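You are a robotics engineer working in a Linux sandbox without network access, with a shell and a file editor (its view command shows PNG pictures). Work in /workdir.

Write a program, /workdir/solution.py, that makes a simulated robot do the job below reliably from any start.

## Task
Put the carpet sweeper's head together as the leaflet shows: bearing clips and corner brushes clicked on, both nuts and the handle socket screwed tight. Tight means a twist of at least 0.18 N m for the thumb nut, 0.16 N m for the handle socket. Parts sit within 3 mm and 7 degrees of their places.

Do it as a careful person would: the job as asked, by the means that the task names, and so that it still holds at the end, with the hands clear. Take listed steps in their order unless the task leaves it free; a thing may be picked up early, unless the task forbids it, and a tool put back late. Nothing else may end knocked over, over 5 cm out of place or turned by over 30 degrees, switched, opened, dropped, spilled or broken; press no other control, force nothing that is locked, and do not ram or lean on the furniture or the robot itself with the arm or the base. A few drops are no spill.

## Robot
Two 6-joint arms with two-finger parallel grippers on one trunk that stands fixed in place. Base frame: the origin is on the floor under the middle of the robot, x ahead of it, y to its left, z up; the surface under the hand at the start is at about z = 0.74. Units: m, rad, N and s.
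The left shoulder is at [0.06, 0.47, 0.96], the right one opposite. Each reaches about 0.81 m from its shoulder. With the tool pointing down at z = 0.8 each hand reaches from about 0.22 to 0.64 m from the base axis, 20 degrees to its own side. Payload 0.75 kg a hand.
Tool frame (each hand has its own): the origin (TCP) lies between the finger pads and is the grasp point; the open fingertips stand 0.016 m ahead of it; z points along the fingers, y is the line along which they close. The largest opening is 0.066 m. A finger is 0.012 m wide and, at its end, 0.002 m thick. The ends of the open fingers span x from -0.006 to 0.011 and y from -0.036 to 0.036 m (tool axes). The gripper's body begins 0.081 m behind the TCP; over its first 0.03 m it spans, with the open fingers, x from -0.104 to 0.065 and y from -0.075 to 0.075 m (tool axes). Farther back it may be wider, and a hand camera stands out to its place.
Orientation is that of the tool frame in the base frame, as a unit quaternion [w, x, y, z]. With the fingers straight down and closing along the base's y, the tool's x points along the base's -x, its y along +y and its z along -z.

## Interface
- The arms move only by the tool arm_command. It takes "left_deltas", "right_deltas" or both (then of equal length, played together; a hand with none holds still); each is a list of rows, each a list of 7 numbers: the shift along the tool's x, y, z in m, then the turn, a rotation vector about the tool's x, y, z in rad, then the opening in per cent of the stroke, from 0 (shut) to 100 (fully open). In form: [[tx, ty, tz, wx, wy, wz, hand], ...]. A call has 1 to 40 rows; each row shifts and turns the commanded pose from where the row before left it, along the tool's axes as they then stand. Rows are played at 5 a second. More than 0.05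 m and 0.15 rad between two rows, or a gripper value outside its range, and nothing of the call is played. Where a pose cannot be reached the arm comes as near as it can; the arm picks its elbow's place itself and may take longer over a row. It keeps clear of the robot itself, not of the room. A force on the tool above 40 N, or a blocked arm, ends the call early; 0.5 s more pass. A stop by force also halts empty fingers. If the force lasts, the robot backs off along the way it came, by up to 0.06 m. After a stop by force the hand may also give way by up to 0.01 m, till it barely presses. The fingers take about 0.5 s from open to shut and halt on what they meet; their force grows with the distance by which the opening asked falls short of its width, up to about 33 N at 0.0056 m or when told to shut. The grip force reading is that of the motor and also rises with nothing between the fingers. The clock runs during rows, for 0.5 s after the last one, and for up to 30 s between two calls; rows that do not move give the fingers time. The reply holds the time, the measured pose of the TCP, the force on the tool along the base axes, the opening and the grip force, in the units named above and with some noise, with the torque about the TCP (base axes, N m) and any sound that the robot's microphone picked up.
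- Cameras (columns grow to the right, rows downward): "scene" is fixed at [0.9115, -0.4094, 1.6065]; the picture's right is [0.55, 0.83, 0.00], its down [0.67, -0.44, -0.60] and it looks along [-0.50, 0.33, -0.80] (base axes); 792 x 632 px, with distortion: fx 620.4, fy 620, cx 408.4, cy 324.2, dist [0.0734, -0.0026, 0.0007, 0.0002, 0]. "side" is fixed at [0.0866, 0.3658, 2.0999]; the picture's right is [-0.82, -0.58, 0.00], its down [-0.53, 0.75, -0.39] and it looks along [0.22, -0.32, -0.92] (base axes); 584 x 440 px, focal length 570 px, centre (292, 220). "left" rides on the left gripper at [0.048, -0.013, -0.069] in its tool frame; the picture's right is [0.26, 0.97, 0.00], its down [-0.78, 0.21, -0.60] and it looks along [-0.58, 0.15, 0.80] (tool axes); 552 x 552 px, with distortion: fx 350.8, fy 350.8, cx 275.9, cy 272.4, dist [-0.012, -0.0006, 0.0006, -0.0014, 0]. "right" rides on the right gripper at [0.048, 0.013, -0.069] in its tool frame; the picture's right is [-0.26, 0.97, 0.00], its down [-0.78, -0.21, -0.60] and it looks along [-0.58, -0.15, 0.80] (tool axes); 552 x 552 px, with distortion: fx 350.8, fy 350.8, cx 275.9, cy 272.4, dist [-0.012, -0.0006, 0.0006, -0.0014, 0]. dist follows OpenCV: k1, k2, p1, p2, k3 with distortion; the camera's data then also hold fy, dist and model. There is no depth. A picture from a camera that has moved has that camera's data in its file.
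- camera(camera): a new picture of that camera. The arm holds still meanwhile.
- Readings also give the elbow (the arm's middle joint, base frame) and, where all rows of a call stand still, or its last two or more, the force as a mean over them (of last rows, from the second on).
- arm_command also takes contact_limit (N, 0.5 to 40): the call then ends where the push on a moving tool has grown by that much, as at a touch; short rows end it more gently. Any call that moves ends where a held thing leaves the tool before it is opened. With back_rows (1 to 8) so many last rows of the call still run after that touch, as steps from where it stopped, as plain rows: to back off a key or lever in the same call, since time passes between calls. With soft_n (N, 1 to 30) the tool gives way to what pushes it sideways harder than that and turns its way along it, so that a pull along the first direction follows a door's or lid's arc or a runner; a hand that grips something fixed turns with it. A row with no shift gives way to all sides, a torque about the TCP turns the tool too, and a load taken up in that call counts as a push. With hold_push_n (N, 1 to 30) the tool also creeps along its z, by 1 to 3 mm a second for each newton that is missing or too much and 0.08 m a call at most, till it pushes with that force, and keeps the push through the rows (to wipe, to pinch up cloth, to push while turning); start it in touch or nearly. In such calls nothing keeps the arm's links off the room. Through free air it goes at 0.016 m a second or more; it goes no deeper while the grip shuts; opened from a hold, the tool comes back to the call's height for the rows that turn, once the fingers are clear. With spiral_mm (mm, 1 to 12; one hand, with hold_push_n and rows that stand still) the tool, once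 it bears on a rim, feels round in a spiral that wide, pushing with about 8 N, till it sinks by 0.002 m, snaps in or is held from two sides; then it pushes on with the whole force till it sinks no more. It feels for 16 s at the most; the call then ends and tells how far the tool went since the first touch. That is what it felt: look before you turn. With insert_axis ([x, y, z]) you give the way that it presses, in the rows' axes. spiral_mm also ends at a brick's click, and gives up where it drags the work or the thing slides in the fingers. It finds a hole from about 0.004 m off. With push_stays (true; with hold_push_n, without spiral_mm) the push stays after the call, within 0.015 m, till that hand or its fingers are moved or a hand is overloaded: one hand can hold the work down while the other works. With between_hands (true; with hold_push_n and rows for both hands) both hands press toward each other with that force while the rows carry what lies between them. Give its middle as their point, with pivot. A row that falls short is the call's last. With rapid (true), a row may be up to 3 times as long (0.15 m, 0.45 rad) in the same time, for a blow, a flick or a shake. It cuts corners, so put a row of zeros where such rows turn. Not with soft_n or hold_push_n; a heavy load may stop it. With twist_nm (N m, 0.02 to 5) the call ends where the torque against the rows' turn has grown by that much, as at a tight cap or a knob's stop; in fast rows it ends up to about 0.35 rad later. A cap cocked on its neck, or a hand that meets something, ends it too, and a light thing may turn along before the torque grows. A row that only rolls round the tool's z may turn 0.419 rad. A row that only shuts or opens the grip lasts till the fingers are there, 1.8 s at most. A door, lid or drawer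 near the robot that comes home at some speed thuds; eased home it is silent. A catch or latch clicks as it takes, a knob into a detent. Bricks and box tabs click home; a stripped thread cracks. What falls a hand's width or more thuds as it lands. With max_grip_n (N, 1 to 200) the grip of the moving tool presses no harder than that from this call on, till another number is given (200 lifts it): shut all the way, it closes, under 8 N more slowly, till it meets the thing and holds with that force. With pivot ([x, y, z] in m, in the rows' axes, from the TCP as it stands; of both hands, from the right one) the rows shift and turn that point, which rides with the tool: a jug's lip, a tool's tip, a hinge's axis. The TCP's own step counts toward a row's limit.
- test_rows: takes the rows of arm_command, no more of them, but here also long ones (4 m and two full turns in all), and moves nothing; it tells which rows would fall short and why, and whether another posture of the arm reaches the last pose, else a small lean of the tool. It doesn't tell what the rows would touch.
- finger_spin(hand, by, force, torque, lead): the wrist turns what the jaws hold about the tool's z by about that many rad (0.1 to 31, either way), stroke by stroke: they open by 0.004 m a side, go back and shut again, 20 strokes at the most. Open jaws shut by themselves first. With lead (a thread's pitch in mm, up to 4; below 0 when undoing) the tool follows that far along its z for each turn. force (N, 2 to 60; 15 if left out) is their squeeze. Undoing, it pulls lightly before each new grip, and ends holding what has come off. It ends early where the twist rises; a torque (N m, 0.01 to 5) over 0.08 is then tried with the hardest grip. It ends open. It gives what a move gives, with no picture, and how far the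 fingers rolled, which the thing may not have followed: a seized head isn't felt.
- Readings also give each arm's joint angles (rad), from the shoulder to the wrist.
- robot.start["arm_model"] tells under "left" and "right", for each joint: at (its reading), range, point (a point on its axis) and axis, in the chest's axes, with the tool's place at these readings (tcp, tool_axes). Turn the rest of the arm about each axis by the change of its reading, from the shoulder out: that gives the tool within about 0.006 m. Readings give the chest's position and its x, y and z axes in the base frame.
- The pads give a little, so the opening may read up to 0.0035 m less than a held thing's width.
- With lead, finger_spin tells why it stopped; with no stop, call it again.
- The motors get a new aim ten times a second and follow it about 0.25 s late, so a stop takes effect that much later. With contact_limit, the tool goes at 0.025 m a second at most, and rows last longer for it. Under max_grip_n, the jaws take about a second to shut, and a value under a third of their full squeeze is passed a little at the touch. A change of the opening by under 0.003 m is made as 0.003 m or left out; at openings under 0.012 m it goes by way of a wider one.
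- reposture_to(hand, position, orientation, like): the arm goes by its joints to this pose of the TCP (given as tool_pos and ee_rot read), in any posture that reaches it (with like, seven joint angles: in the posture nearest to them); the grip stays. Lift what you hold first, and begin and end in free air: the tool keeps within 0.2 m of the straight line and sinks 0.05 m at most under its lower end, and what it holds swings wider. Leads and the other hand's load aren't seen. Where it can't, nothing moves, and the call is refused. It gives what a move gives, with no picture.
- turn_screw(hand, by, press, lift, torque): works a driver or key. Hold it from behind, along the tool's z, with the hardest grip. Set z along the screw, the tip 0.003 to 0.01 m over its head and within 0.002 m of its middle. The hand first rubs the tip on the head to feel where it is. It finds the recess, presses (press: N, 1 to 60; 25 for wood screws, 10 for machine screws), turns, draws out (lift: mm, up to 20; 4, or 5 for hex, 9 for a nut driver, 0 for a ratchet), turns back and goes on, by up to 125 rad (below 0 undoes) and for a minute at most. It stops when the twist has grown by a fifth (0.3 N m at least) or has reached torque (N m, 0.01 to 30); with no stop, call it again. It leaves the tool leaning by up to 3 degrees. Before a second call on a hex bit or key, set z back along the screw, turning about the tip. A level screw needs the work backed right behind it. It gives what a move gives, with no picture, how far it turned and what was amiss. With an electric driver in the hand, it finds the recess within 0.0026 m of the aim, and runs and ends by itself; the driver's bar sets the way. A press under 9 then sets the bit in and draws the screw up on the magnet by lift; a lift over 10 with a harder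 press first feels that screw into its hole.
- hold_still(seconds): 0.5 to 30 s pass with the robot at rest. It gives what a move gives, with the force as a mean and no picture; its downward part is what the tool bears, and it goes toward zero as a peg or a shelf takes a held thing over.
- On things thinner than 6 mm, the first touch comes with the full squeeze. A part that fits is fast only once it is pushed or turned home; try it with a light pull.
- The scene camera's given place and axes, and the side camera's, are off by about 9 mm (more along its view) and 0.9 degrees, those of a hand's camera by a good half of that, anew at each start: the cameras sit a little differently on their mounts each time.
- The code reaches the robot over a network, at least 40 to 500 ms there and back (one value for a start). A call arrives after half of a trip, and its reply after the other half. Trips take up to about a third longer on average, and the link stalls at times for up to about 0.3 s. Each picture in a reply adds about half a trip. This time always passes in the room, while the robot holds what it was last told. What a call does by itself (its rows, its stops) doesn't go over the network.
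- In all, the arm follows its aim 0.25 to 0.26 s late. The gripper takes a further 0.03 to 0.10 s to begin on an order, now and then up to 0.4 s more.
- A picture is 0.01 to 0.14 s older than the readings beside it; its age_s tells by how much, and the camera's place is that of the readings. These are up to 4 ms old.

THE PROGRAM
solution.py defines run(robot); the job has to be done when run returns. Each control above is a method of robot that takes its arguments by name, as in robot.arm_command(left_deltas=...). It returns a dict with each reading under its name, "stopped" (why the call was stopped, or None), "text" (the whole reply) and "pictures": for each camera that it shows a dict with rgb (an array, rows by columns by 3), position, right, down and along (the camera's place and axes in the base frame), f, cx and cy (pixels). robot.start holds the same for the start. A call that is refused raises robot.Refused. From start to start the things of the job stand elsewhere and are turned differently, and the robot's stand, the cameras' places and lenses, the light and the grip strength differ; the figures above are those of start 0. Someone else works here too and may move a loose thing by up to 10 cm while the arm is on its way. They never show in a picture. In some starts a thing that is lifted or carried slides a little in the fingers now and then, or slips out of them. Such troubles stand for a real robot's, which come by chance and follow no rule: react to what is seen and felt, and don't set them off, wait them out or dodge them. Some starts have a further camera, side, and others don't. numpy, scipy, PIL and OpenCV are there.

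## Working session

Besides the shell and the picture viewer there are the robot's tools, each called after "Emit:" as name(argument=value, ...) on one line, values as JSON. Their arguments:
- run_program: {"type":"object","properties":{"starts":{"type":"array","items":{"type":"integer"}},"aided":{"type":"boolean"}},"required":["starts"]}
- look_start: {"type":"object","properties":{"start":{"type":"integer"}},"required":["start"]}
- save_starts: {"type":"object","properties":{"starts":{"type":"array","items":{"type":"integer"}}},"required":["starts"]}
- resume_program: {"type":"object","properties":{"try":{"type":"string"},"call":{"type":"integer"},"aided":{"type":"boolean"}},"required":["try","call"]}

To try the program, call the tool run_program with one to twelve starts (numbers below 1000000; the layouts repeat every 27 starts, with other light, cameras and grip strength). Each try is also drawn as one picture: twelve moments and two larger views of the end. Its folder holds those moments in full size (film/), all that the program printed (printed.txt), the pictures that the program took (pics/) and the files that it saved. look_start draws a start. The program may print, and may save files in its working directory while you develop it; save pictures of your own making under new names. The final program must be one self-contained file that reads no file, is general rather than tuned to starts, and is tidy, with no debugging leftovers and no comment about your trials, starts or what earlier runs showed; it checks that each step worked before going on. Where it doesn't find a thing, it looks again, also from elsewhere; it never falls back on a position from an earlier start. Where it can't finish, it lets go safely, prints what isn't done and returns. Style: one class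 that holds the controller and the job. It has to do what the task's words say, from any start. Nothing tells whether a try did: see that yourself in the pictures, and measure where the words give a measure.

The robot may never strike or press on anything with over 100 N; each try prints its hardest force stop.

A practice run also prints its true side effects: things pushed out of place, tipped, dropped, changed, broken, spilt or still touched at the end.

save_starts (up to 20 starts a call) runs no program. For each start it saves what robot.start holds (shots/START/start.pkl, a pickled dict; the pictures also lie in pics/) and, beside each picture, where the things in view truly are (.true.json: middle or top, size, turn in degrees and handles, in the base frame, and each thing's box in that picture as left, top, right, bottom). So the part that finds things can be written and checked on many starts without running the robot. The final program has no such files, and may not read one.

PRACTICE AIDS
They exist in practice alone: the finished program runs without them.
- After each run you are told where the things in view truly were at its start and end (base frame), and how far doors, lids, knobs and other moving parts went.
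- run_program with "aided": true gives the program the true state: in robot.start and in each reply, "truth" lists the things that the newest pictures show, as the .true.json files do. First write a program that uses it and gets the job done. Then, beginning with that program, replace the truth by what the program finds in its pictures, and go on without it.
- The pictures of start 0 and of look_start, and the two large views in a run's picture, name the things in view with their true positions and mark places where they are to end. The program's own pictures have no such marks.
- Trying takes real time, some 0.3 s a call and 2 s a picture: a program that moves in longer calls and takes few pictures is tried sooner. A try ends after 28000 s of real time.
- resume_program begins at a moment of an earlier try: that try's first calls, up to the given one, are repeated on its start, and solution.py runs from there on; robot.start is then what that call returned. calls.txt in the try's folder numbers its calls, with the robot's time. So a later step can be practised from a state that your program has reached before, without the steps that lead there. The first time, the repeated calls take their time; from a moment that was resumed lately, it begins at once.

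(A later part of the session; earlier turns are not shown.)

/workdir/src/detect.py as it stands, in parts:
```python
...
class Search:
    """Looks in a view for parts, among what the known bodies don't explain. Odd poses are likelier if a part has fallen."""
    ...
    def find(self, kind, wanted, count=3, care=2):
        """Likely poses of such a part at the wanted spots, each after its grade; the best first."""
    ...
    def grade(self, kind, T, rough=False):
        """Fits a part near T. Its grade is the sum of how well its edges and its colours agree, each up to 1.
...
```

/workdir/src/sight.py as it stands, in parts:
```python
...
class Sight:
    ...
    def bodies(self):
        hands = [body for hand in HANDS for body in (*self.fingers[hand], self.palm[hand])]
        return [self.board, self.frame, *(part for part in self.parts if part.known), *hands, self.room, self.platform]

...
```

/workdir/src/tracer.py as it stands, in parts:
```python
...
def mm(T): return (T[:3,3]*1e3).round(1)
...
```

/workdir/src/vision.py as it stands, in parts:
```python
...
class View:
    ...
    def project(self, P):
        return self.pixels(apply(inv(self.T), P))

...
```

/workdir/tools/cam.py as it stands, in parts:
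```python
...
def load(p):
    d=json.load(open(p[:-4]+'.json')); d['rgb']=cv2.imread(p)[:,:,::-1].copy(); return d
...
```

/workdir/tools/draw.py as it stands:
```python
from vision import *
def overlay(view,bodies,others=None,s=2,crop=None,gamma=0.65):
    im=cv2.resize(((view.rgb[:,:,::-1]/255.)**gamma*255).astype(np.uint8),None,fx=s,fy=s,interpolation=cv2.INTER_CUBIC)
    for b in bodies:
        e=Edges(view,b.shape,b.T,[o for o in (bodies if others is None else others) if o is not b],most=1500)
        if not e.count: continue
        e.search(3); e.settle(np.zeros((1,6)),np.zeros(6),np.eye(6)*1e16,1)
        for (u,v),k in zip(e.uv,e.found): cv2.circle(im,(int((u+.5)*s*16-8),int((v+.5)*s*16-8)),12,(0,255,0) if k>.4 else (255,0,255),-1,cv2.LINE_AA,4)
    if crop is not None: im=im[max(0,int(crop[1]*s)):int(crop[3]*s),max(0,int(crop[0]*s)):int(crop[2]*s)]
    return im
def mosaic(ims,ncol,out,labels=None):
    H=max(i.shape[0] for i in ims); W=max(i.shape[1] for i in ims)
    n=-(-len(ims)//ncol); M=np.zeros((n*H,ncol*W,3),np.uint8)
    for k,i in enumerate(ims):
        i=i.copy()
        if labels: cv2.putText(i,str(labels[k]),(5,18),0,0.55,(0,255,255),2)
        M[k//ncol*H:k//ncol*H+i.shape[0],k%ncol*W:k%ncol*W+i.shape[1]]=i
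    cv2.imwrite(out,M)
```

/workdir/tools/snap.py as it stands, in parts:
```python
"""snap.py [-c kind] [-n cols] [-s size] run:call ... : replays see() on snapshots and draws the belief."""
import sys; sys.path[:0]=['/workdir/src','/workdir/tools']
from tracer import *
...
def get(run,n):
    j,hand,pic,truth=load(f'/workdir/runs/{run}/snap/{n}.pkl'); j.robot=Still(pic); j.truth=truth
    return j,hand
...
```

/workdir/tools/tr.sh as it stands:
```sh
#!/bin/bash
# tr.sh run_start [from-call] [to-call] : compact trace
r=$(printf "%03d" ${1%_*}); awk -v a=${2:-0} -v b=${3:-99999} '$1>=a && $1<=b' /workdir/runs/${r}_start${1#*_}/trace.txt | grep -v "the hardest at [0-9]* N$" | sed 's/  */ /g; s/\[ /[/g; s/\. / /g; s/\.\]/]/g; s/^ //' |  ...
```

```bash
cd /workdir; W=200 tools/tr.sh 41_213 20 32; cat > /tmp/t6.py <<'E'
import sys,glob; sys.path[:0]=['/workdir/src','/workdir/tools']
from snap import *
import re
for d in sorted(glob.glob('/workdir/runs/04[01]_*')):
    run=os.path.basename(d); L=open(d+'/trace.txt').read().split('\n')
    i=next((i for i,l in enumerate(L) if 'adopt yoke' in l),None)
    n=int(L[i].split()[0])
    if not os.path.exists(f'{d}/snap/{n}.pkl'): continue
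    j,h=get(run,n); v=j.see(h); s=Search(v,j.bodies(),False)
    g,T=s.grade('yoke',KINDS['yoke'].cradles[0]); f=s.find('yoke',j.within)
    print(run,n,L[i].split('adopt')[1][:40],'cradle %.2f'%g,mm(T),[(round(a,2),mm(T).tolist()) for a,T in f[:2]],v.project(T[:3,3]).round())
E
python /tmp/t6.py; python tools/snap.py -n 3 -s 520 41_213:29,617,626
```

```text
20 32 see r S0.71 b0.75 f0.76 
20 32 adopt socket [-133 -315 12] 0.0020
20 32 examine brush [-192 -356 11]
23 36 see r S0.74 b0.73 f0.75 
23 36 adopt brush [-192 -356 11] 0.0020
26 40 see r S0.72 b0.75 f0.00 
26 40 stock cpu 2.1
29 47 see r S0.72 b0.72 f0.73 
29 47 stock cpu 0.8 yoke[-145 -60 27]:1.28
29 47 adopt yoke [-145 -60 27] 0.0007
32 52 see r S0.67 b0.73 f0.74 yoke:0.42
32 52 stock cpu 0.6 nut[-207 54 7]:1.57
32 52 examine nut [-207 54 7]
040_start204 25  yoke [-146.  -61.   24.]  0.0020 cradle 1.32 [-145.1  -59.9   26.6] [(np.float64(1.34), [-145.5, -61.5, 23.1])] [277. 200.]
040_start205 20  yoke [-145.  -60.   26.]  0.0020 cradle 1.48 [-144.9  -59.6   26.4] [(np.float64(1.48), [-144.9, -59.6, 26.4])] [274. 197.]
040_start206 26  yoke [-145.  -60.   27.]  0.0020 cradle 1.42 [-145.4  -59.6   26.7] [(np.float64(1.42), [-145.4, -59.6, 26.7]), (np.float64(1.41), [-145.4, -59.6, 26.7])] [276. 198.]
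040_start207 8  yoke [-145.  -60.   27.]  0.0007 cradle 1.18 [-144.9  -59.7   26.7] [(np.float64(1.17), [-144.9, -59.6, 26.7])] [504.  32.]
040_start208 23  yoke [-145.  -60.   26.]  0.0020 cradle 1.43 [-144.8  -59.6   26.5] [(np.float64(1.42), [-144.8, -59.6, 26.5])] [277. 195.]
040_start209 23  yoke [-145.  -60.   26.]  0.0020 cradle 1.46 [-145.   -59.7   26.3] [(np.float64(1.47), [-145.0, -59.7, 26.2])] [274. 206.]
040_start210 26  yoke [-145.  -60.   26.]  0.0020 cradle 1.32 [-145.1  -59.9   26.5] [(np.float64(1.32), [-145.1, -59.9, 26.5]), (np.float64(0.78), [-136.6, -78.5, 21.3])] [271. 201.]
040_start211 8  yoke [-145.  -60.   27.]  0.0007 cradle 1.17 [-145.   -59.6   26.8] [(np.float64(1.18), [-145.1, -59.6, 26.7]), (np.float64(1.16), [-145.1, -59.6, 26.7])] [493.  38.]
041_start205 20  yoke [-145.  -60.   26.]  0.0020 cradle 1.48 [-145.   -59.5   26.5] [(np.float64(1.48), [-145.0, -59.5, 26.5])] [276. 200.]
041_start210 26  yoke [-145.  -60.   26.]  0.0020 cradle 1.37 [-145.1  -59.7   26.5] [(np.float64(1.0), [-136.6, -57.7, 21.0]), (np.float64(0.44), [179.9, 38.5, 20.0])] [275. 201.]
041_start212 20  yoke [-145.  -60.   26.]  0.0020 cradle 1.38 [-144.9  -59.8   26.4] [(np.float64(1.39), [-144.9, -59.8, 26.4])] [273. 202.]
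041_start213 29  yoke [-145.  -60.   27.]  0.0007 cradle 0.98 [-146.6  -55.9   26.5] [(np.float64(1.21), [-146.4, -40.8, 26.4])] [ 60. 133.]
041_start214 8  yoke [-145.  -60.   27.]  0.0007 cradle 1.26 [-145.1  -59.6   26.8] [(np.float64(1.26), [-145.1, -59.5, 26.7]), (np.float64(1.26), [-145.1, -59.5, 26.7])] [495.  39.]
041_start215 26  yoke [-145.  -60.   26.]  0.0020 cradle 1.41 [-145.   -59.6   26.4] [(np.float64(1.04), [-136.6, -58.5, 21.4]), (np.float64(0.69), [-252.4, 296.0, 11.2])] [279. 199.]
041_start216 8  yoke [-145.  -60.   27.]  0.0007 cradle 1.24 [-145.   -59.5   26.7] [(np.float64(1.24), [-145.0, -59.5, 26.6])] [495.  39.]
041_start217 29  yoke [-145.  -60.   26.]  0.0020 cradle 1.36 [-145.1  -59.6   26.5] [(np.float64(1.36), [-145.0, -59.7, 26.5]), (np.float64(0.94), [-136.4, -57.9, 21.0])] [276. 197.]
041_start218 17  yoke [-145.  -60.   26.]  0.0020 cradle 1.55 [-144.9  -59.8   26.2] [(np.float64(1.55), [-144.9, -59.8, 26.3])] [280. 202.]
041_start219 8  yoke [-145.  -60.   27.]  0.0007 cradle 1.25 [-145.   -59.6   26.6] [(np.float64(1.24), [-145.0, -59.6, 26.6])] [497.  36.]
```

View /workdir/v/a.png

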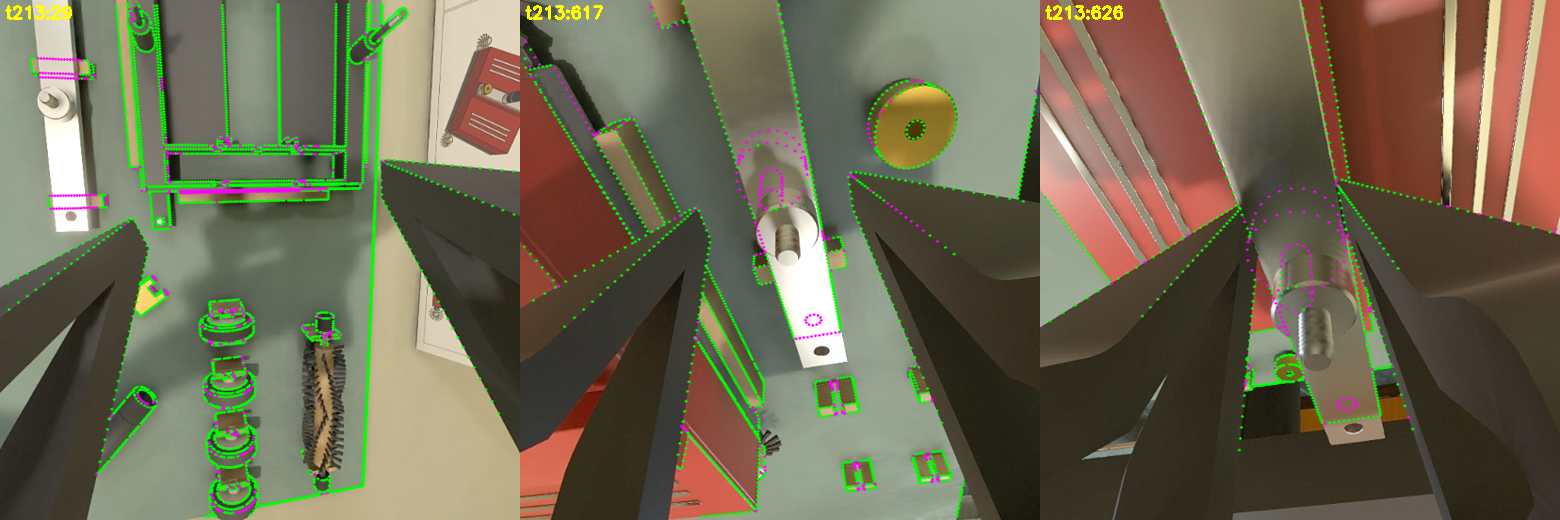

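```bash
cd /workdir; W=150 tools/tr.sh 41_210 534 563 | head -50;  python tools/snap.py -n 4 -s 420 41_210:537,543,548,552,554,557,560,563
```

```text
534 989 see r S0.65 b0.79 f0.65 comb s0.82 err [1.3 0.2 -1 ] [-1.5 2.5 -1 ]
534 989 == step 13 call 534
534 989 install comb [-26 0 38]
534 989 plan comb@[-205 160 23]t0 r>[-27 -1 38]SEAT lean 0 0 goal tilt 0 cpu 0.1
534 989 insert comb@[-205 160 23]t0 r>[-27 -1 38]SEAT
534 989 pick comb@[-205 160 23]t0 r>[-27 -1 38]SEAT
537 994 see r S0.76 b0.75 f0.00 comb s0.84 [-204.9 160 22.9] t0
538 997 shift r miss [-1.1 0 -0.7] F [1 1 2] w23.0 
539 997 see r S0.71 b0.73 f0.00 comb s0.77 [-204.9 160 22.8] t1
540 999 shift r miss [-0.7 -1.6 -2.9] F [-4 -8 2] w23.0 
541 999 see r S0.70 b0.75 f0.00 comb s0.74 [-205.2 159.6 22.9] t1
542 1001 shift r miss [0.6 1.3 3.4] F [1 -0 -4] w23.0 
543 1001 see r S0.65 b0.73 f0.00 comb s0.75 [-204.9 160 23 ] t2
544 1003 grip r 0.0 -> 6.1
545 1006 shift r miss [0.3 -0.3 0.2] F [1 0 -6] w6.1 
548 1011 see r S0.67 b0.71 f0.65 comb s0.73 err [1.1 -0.4 45.8] [0.5 -0.5 0 ] in hand [-16.3 -0.1 33.2]
549 1014 shift r miss [0.1 0.3 -1 ] F [1 0 3] w6.1 [0.1 0.3 19.2] [-0 -0.1 0.2]
550 1014 see r S0.65 b0.65 f0.57 comb s0.78 err [-0.2 0.4 19.2] [-0 -0.2 0.1] in hand [-16.4 -0.1 33.2] wheel:0.44
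551 1016 shift r miss [-0.6 0.2 -0.3] F [9 7 -4] w6.1 [-0.7 0.2 20 ] [0.1 0 0.1]
552 1016 see r S0.64 b0.59 f0.57 comb s0.76 err [-0.5 0.3 20.3] [0.1 -0.1 0.1] in hand [-16.4 -0.1 33.1] wheel:0.38
552 1016 feel right comb@[-28 -0 58]t0 [-26 0 38] 0.0177 0.0014
554 1024 see r S0.64 b0.72 f0.56 comb s0.76 err [-0.7 -2.2 12.3] [-0.4 0.4 -0.3] in hand [-16.2 -0.2 33.2] wheel:0.43
555 1026 shift r miss [-1.1 1 1.7] F [0 0 10] w6.1 [-1 1.2 8.1] [0.3 -0.2 -0 ]
556 1028 shift r miss [0.1 1.2 5.6] F [-0 1 14] w6.1 [0.3 1.4 7.8] [0.4 -0.2 -0.1]
557 1028 see r S0.62 b0.76 f0.60 comb s0.71 err [0.1 0.3 7.5] [-2.6 -0.1 -0.3] in hand [-15.2 -0.1 33.8]
557 1028 feel right comb@[-27 -0 46]t3 [-26 0 38] 0.0107 0.0020
559 1037 shift r miss [0.7 0.6 5.9] F [-3 -3 13] w6.1 [0.9 0.6 6.6] [0 -0.1 -0.3]
560 1037 see r S0.64 b0.85 f0.64 comb s0.76 err [0.1 -4.5 4.9] [-7.8 0.1 -0.3] in hand [-11.2 0 35.1]
560 1037 feel right comb@[-27 -5 43]t8 [-26 0 38] 0.0144 0.0030
562 1047 shift r miss [0.3 0.7 4.9] F [-2 -3 18] w6.1 [0.4 0.7 6.2] [-0.1 0.2 -0.5]
563 1047 see r S0.66 b0.84 f0.61 comb s0.74 err [0.3 -3.1 5.6] [-6.8 0.4 -0.3] in hand [-7.7 0.3 35.4] pan:0.37
563 1047 TROUBLE the comb has turned in the fingers
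563 1047 withdraw
```

View /workdir/v/a.png

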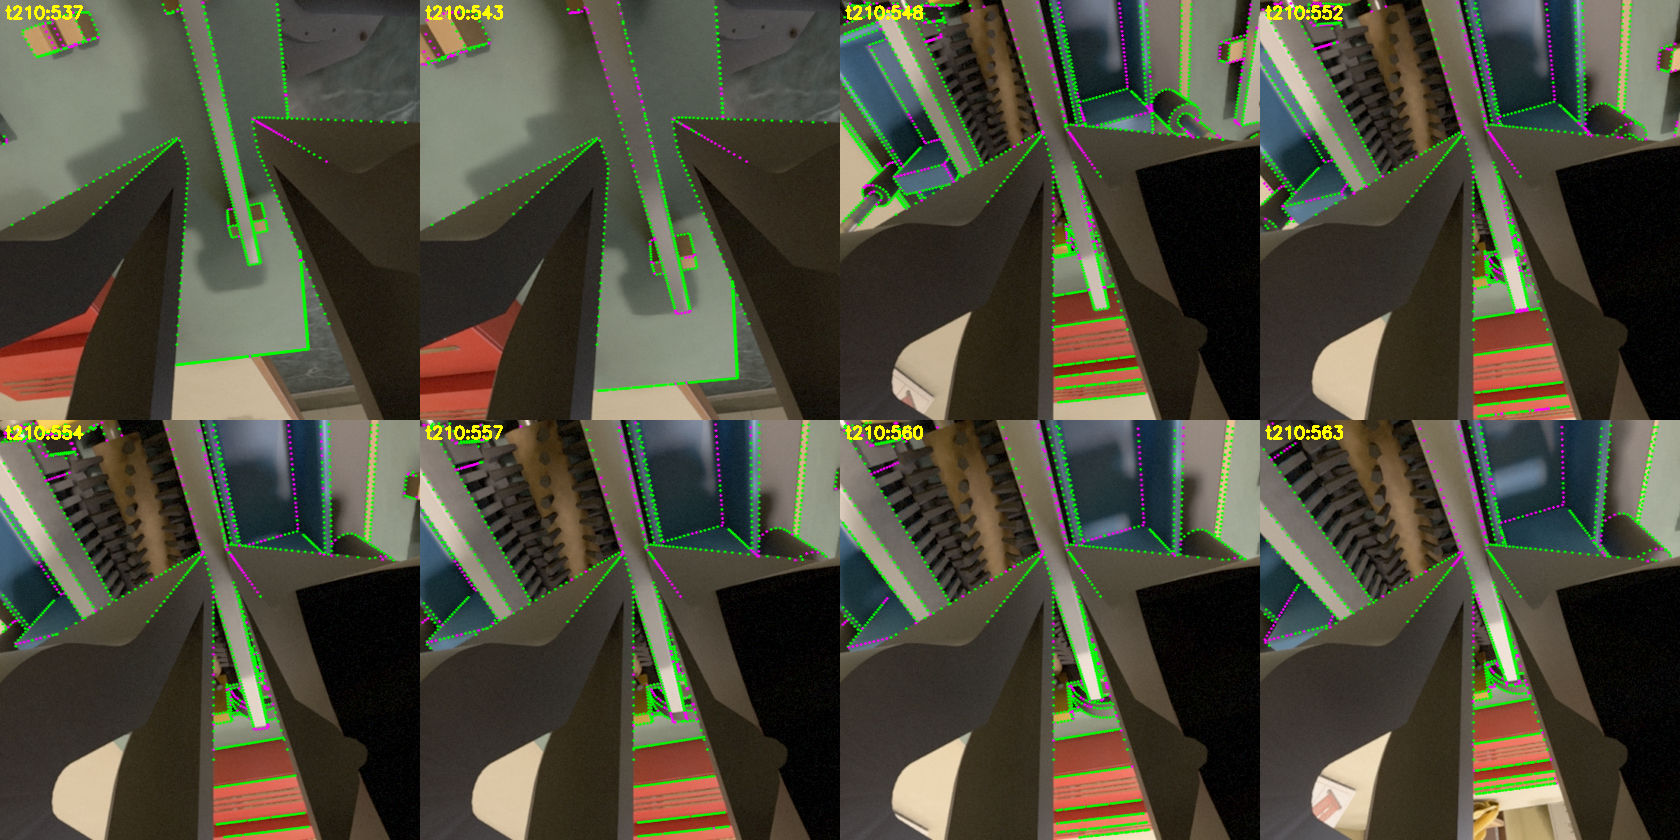

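```bash
cd /workdir; grep -n "== step 1[234]" runs/041_start219/trace.txt; W=150 tools/tr.sh 41_219 700 835 | awk '/install comb/{f=1} f' | head -120
```

```text
715: 691  1197  == step 12 call 691
742: 719  1251  == step 13 call 719
883: 857  1531  == step 14 call 857
719 1251 install comb [-26 0 38]
719 1251 plan comb@[-205 160 23]t1 r>[-27 -1 38]SEAT lean 1 0 goal tilt 0 cpu 0.1
719 1251 insert comb@[-205 160 23]t1 r>[-27 -1 38]SEAT
719 1251 pick comb@[-205 160 23]t1 r>[-27 -1 38]SEAT
722 1255 see r S0.72 b0.73 f0.64 comb s0.78 [-205.1 160.2 22.7] t1
723 1258 shift r miss [0.2 -0 2.1] F [1 3 4] w23.3 
724 1258 see r S0.72 b0.69 f0.00 comb s0.73 [-205.1 160.2 22.7] t0
725 1260 shift r miss [-0 0.1 0.4] F [1 3 4] w23.3 
726 1260 see r S0.67 b0.69 f0.00 comb s0.70 [-205.4 159.8 22.6] t1
727 1262 grip r 0.0 -> 6.1
728 1264 shift r miss [0.1 0.2 -0.5] F [-0 0 -4] w6.0 
731 1269 swivel comb 0.56 [125.9 -128.5 -0.1]
731 1269 see r S0.69 b0.72 f0.69 comb s0.56 err [0 -0.3 43.5] [-0.1 -0.3 1.2] in hand [-18.9 0.6 25.7]
732 1271 shift r miss [0.1 1.3 1.4] F [1 1 4] w6.0 [0.1 1.4 21.6] [0.1 -0 0 ]
733 1271 see r S0.65 b0.61 f0.66 comb s0.63 err [-0 1.4 21.6] [0.3 0.1 0.3] in hand [-19.1 0.8 25.6]
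734 1273 shift r miss [-0.1 0.9 0.5] F [-1 1 4] w6.0 [-0.2 1 20.8] [0.2 0.1 0.3]
735 1273 see r S0.66 b0.60 f0.67 comb s0.65 err [-0.5 1.1 20.8] [0.3 0.2 0.4] in hand [-19.2 0.9 25.5]
735 1273 feel right comb@[-28 0 59]t0 [-26 0 38] 0.0177 0.0014
737 1281 see r S0.65 b0.61 f0.68 comb s0.64 err [0.1 -2.7 13.8] [-0.4 0.1 0.1] in hand [-19.2 0.9 25.5]
738 1283 shift r miss [1.3 -1.6 5.3] F [-12 -11 14] w6.0 [1.3 -1.8 13 ] [-0.3 0 0 ]
739 1283 see r S0.66 b0.60 f0.66 comb s0.60 err [0.9 -2.2 13.1] [-0.2 0.1 0.1] in hand [-19.2 1 25.4] roller:0.40
739 1283 feel right comb@[-26 -2 51]t0 [-26 0 38] 0.0134 0.0020
741 1293 shift r miss [1.9 -1.2 5.3] F [2 -2 20] w6.1 [2 -1.2 11.3] [-0.1 -0.2 0 ]
742 1293 see r S0.64 b0.61 f0.64 comb s0.61 err [1 -0.5 12 ] [0.3 0.5 0.7] in hand [-20.3 1.6 24.6]
742 1293 feel right comb@[-26 -0 50]t1 [-26 0 38] 0.0124 0.0030
744 1302 shift r miss [0 -0.3 6 ] F [-1 -1 20] w6.0 [-0.1 -0.4 9 ] [-0.3 0.1 0.1]
745 1302 see r S0.64 b0.64 f0.57 comb s0.57 err [-0.6 -0.7 9 ] [-0.3 0.2 0.2] in hand [-20.4 1.8 24.6]
746 1304 shift r miss [-0.2 -0.5 -0.3] F [-1 -1 -6] w6.0 [-0.2 -0.5 19.8] [-0 -0.3 0.2]
747 1304 see r S0.63 b0.61 f0.63 comb s0.54 err [-0.2 -0.2 20 ] [0.3 -0.3 0.3] in hand [-20.6 1.9 24.4]
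747 1304 feel right comb@[-27 0 58]t0 [-26 0 38] 0.0177 0.0019
749 1312 see r S0.64 b0.65 f0.61 comb s0.54 err [-0.9 -1.3 10.1] [-0.5 0.3 0.3] in hand [-20.6 1.9 24.4]
750 1314 shift r miss [-0.4 -0.3 5.1] F [-3 -4 18] w6.0 [-0.5 -0.4 9.2] [-0.1 0.2 0.1]
751 1314 see r S0.64 b0.64 f0.60 comb s0.56 err [-0.6 -0.7 9.2] [-0.1 0.2 0.1] in hand [-20.5 2 24.4] yoke:0.41
751 1314 feel right comb@[-27 -0 47]t0 [-26 0 38] 0.0094 0.0020
753 1324 shift r miss [0.1 -0.5 5.9] F [-8 -8 15] w6.0 [0.2 -0.6 9.2] [-0.1 0 -0.4]
754 1324 see r S0.65 b0.65 f0.63 comb s0.55 err [0.1 -0.8 9.2] [-0.2 0.1 -0.4] in hand [-20.3 2 24.3]
754 1324 feel right comb@[-26 -0 47]t0 [-26 0 38] 0.0095 0.0030
756 1333 shift r miss [-0 -0.7 6 ] F [-12 -11 13] w6.0 [0.1 -0.7 8.9] [-0.2 0.1 -0.4]
757 1333 see r S0.67 b0.66 f0.60 comb s0.57 err [-0 -0.9 9 ] [-0.1 0.1 -0.4] in hand [-20.2 2 24.3]
758 1335 shift r miss [0.3 0.1 0.6] F [-1 -1 -6] w6.0 [0.5 0.2 20.8] [0.1 -0.2 -0.1]
759 1335 see r S0.65 b0.63 f0.65 comb s0.51 err [0.4 0 21 ] [0.2 -0.2 -0.1] in hand [-20.1 2 24.2]
759 1335 feel right comb@[-26 0 59]t0 [-26 0 38] 0.0177 0.0024
761 1343 see r S0.65 b0.62 f0.67 comb s0.54 err [0.7 -3 10.9] [-0.5 0.3 0.1] in hand [-20.1 2 24.1] yoke:0.40
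762 1345 shift r miss [1.5 -0.8 5.4] F [1 -0 17] w6.0 [1.5 -0.8 10.2] [0 -0.2 0.4]
763 1345 see r S0.66 b0.66 f0.61 comb s0.57 err [1.4 -0.7 10.4] [0.1 -0.2 0.4] in hand [-20.1 2 24.1]
763 1345 feel right comb@[-25 -0 48]t0 [-26 0 38] 0.0105 0.0020
765 1354 shift r miss [0 -0.6 5.8] F [-10 -8 15] w6.0 [0.1 -0.6 9.2] [-0.1 0.1 -0.3]
766 1354 see r S0.65 b0.66 f0.62 comb s0.64 err [-0.2 0.2 10 ] [1.5 0.2 0.1] in hand [-21.2 2.3 23.3]
766 1354 feel right comb@[-26 1 48]t2 [-26 0 38] 0.0119 0.0030
768 1364 shift r miss [-0.5 -0.2 5.7] F [-10 -7 16] w6.0 [-0.5 -0.2 8.9] [-0 0.1 -0.1]
769 1364 see r S0.62 b0.66 f0.63 comb s0.61 err [-0.6 -0.5 9 ] [0.2 -0.1 -0.1] in hand [-20.8 2.2 23.3] roller:0.42
770 1366 shift r miss [0.1 0.2 1.3] F [-0 -0 -6] w6.0 [0.1 0.3 21.5] [0 -0 0.2]
771 1366 see r S0.66 b0.68 f0.68 comb s0.62 err [0.3 0.2 21.5] [0.3 -0.4 0.4] in hand [-20.9 2.2 23.2] roller:0.39
772 1368 shift r miss [0.5 -0.6 0.2] F [-8 -6 1] w6.0 [0.4 -0.5 20.4] [0.1 0.3 0.1]
773 1368 see r S0.66 b0.67 f0.64 comb s0.59 err [0.2 -0.6 20.1] [0.2 0.2 0 ] in hand [-20.9 2.2 23.1] roller:0.38
773 1368 feel right comb@[-26 0 58]t0 [-26 0 38] 0.0177 0.0029
775 1375 see r S0.64 b0.63 f0.67 comb s0.62 err [-1.1 -2.2 11.9] [-0.3 0.3 0.1] in hand [-20.5 2.2 23 ] roller:0.37
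776 1378 shift r miss [0.3 -0.7 3.6] F [-2 -2 11] w6.0 [0.2 -0.7 9.5] [-0 0.2 0.1]
777 1378 see r S0.62 b0.67 f0.67 comb s0.61 err [0.1 -0.9 9.8] [-0.1 0.1 0.1] in hand [-20.4 2.2 23 ] roller:0.38
777 1378 feel right comb@[-26 -0 48]t0 [-26 0 38] 0.0099 0.0020
779 1387 shift r miss [-0.1 -1.1 5.9] F [-9 -9 12] w6.0 [-0.1 -1.1 9.4] [-0.2 0.2 -0.2]
780 1387 see r S0.64 b0.67 f0.68 comb s0.63 err [-0.2 -1.2 9.4] [-0.3 0.2 -0.2] in hand [-20.3 2.2 22.9] roller:0.43
780 1387 feel right comb@[-26 -0 47]t0 [-26 0 38] 0.0097 0.0030
782 1397 shift r miss [-0 -0.9 5.9] F [-8 -7 12] w6.0 [-0 -1 9.5] [-0.2 0.2 -0.2]
783 1397 see r S0.64 b0.66 f0.70 comb s0.65 err [-0.2 -0.8 10.1] [0.6 0.5 -0.3] in hand [-20.6 2.4 22.2] roller:0.41
783 1397 TROUBLE the comb does not go in
783 1397 withdraw
785 1401 shift r miss [0.1 0.1 -0.5] F [-2 -2 -6] w6.0 [-0 -0.8 44.7] [0.5 0.6 -0.4]
787 1402 see r S0.68 b0.64 f0.71 comb s0.58 err [0.3 -2.8 44.2] [-2 0.4 -1 ] in hand [-18.3 2 23.3] roller:0.24
787 1402 put_away right comb@[-26 -2 82]t2
787 1402 put comb@[-26 -2 82]t2 r>[-145 160 23]
790 1407 see r S0.70 b0.72 f0.72 comb s0.54 [-144.6 160.1 54.8] t0 in hand [-17.8 1.9 23.3]
791 1410 shift r miss [0.8 1.3 5.2] F [1 2 7] w6.0 
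792 1410 see r S0.75 b0.78 f0.70 comb s0.59 [-143.6 162 34.4] t5 in hand [-18.5 1.2 21.7]
793 1413 shift r miss [1.3 1 7.2] F [-10 -19 8] w6.1 
793 1413 release comb@[-143 161 30]t1 r>[-145 160 23]
794 1414 grip r 17.0 -> 17.2
795 1417 shift r miss [0.1 -0.2 -1.4] F [-1 -2 -6] w17.2 
796 1417 see r S0.64 b0.77 f0.74 comb s0.72 [-142.4 161.8 29.9] t1
796 1417 seek
796 1417 install comb [-26 0 38]
796 1417 plan comb@[-142 162 30]t1 r>[-26 1 38]SEAT lean 1 0 goal tilt 0 cpu 0.1
796 1417 insert comb@[-142 162 30]t1 r>[-26 1 38]SEAT
796 1417 pick comb@[-142 162 30]t1 r>[-26 1 38]SEAT
799 1425 see r S0.62 b0.74 f0.70 comb s0.80 [-142.2 165.6 28.1] t3
800 1428 shift r miss [0.7 1 0.4] F [2 3 3] w23.1 
801 1428 see r S0.71 b0.73 f0.65 comb s0.81 [-142.2 164.6 27.8] t4 wheel:0.43
802 1430 shift r miss [-0.8 0.4 -0.1] F [2 5 2] w23.1 
803 1430 see r S0.73 b0.74 f0.68 comb s0.78 [-142.2 164.1 27.9] t5
804 1432 shift r miss [-0.6 0.1 0.2] F [7 13 -3] w23.1 
805 1432 see r S0.74 b0.74 f0.66 comb s0.78 [-142.2 163.8 27.8] t5
806 1434 grip r 0.0 -> 6.0
807 1436 shift r miss [-0.5 -0.6 -0.8] F [-0 -1 -5] w6.0 
810 1444 see r S0.74 b0.72 f0.71 comb s0.69 err [1.1 -1.2 45.6] [-0.2 0.2 1 ] in hand [25.3 -0.5 28.5]
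811 1447 shift r miss [0.6 0.2 1.2] F [2 2 2] w6.0 [0.7 0.3 21.4] [0 -0.1 -0 ]
812 1447 see r S0.70 b0.65 f0.68 comb s0.75 err [0.6 0.1 21.3] [0 -0 -0.1] in hand [25.3 -0.5 28.3]
813 1449 shift r miss [0.1 -0.2 -1.1] F [0 -0 3] w6.0 [0.1 -0.3 19.2] [-0.2 0 -0.1]
814 1449 see r S0.70 b0.67 f0.72 comb s0.74 err [0 -0.2 19.3] [-0.2 0.2 -0.1] in hand [25.3 -0.4 28.2]
814 1449 feel right comb@[-26 1 57]t0 [-26 0 38] 0.0177 0.0014
816 1456 see r S0.71 b0.68 f0.76 comb s0.78 err [-0.8 -3 9.8] [-0.7 0.4 0.2] in hand [25.3 -0.4 28.1]
817 1459 shift r miss [-0.7 -0.2 0 ] F [-2 -2 5] w6.0 [-0.8 -0.3 3.9] [-0.3 0.1 0 ]
818 1460 shift r miss [-0.6 0.3 3.1] F [-2 -2 10] w6.0 [-0.7 0.2 2.2] [-0.1 0.2 0.1]
819 1460 see r S0.73 b0.75 f0.70 comb s0.79 err [-0.7 -2.2 4.7] [-4.7 0.1 0.1] in hand [27.6 -0.5 25.6]
819 1460 feel right comb@[-27 -2 42]t5 [-26 0 38] 0.0104 0.0020
821 1470 shift r miss [-0.1 -1 0.6] F [1 -0 8] w6.0 [-0.1 -1.1 -0.4] [-0.1 0.1 0 ]
822 1470 see r S0.70 b0.73 f0.77 comb s0.76 err [-0.3 -4.1 3.2] [-7 0 -0.1] in hand [30.7 -0.6 22 ]
822 1470 release comb@[-27 -3 41]t7 r>[-26 1 38]SEAT 
823 1472 grip r 17.0 -> 17.0
824 1474 shift r miss [-0.3 0.2 -0.7] F [-1 -1 -5] w17.0 
825 1474 see r S0.74 b0.68 f0.75 comb s0.81 err [-0.6 -2.6 3.5] [-7.4 0.6 -0.5]
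828 1479 see r S0.73 b0.82 f0.70 comb s0.82 err [-0.6 -1.8 4.5] [-9 0.5 -0.6] wheel:0.30
828 1479 TROUBLE the comb does not sit right
828 1479 withdraw
830 1482 seek
830 1482 install comb [-26 0 38]
830 1482 plan comb@[-27 -1 42]t9 r>[-26 1 38]SEAT lean 9 0 goal tilt 0 cpu 0.0
830 1482 insert comb@[-27 -1 42]t9 r>[-26 1 38]SEAT
830 1482 pick comb@[-27 -1 42]t9 r>[-26 1 38]SEAT
833 1488 see r S0.65 b0.63 f0.58 comb s0.80 err [-0.6 -1.7 4.7] [-9.2 -0.1 -0.7]
834 1491 shift r miss [0.6 0.8 0.3] F [3 2 3] w23.1 
```

```bash
cd /workdir; cat > /tmp/t7.py <<'E'
import sys,glob; sys.path[:0]=['/workdir/src','/workdir/tools']
from snap import *
run='041_start219'; ims=[]
for n in (726,731,735,739,745,783,812,819):
    j,h=get(run,n); v=j.see(h); p=j.load(h) or j.focus
    print(n,mm(j.lens[h].local),[(x['centre'],x['yaw'],x.get('tilt')) for x in j.truth if 'comb' in x['name'] or 'roller' in x['name']])
    ims.append(overlay(v,[p,j.frame],j.bodies(),s=1.5,crop=(170,0,440,480),gamma=.65))
mosaic(ims,4,'/workdir/v/a.png',[726,731,735,739,745,783,812,819])
E
python /tmp/t7.py
```

```text
726 [ 53.5  17.6 -73. ] [([0.447, -0.148, 0.775], -6.0, 90), ([0.473, -0.151, 0.785], 84.0, 0), ([0.261, 0.033, 0.771], -96.0, 0)]
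731 [ 53.5  17.6 -73. ] [([0.447, -0.148, 0.775], -6.0, 90), ([0.473, -0.151, 0.785], 84.0, 0), ([0.421, -0.147, 0.827], -96.0, 4)]
735 [ 53.5  17.6 -73. ] [([0.447, -0.148, 0.775], -6.0, 90), ([0.473, -0.151, 0.785], 84.0, 0), ([0.421, -0.145, 0.804], -97.0, 4)]
739 [ 53.5  17.6 -73. ] [([0.448, -0.147, 0.775], -6.0, 90), ([0.475, -0.15, 0.785], 84.0, 0), ([0.423, -0.148, 0.796], -97.0, 6)]
745 [ 53.5  17.6 -73. ] [([0.449, -0.146, 0.775], -6.0, 90), ([0.475, -0.149, 0.785], 84.0, 0), ([0.422, -0.149, 0.791], -98.0, 9)]
783 [ 53.5  17.6 -73. ] [([0.45, -0.146, 0.775], 174.0, 90), ([0.476, -0.149, 0.785], 84.0, 0), ([0.424, -0.148, 0.791], -99.0, 9)]
812 [ 53.5  17.6 -73. ] [([0.45, -0.146, 0.775], 174.0, 90), ([0.476, -0.149, 0.785], 84.0, 0), ([0.423, -0.144, 0.81], 83.0, 2)]
819 [ 53.5  17.6 -73. ] [([0.45, -0.146, 0.775], 174.0, 90), ([0.476, -0.149, 0.785], 84.0, 0), ([0.421, -0.145, 0.793], 83.0, 7)]
```

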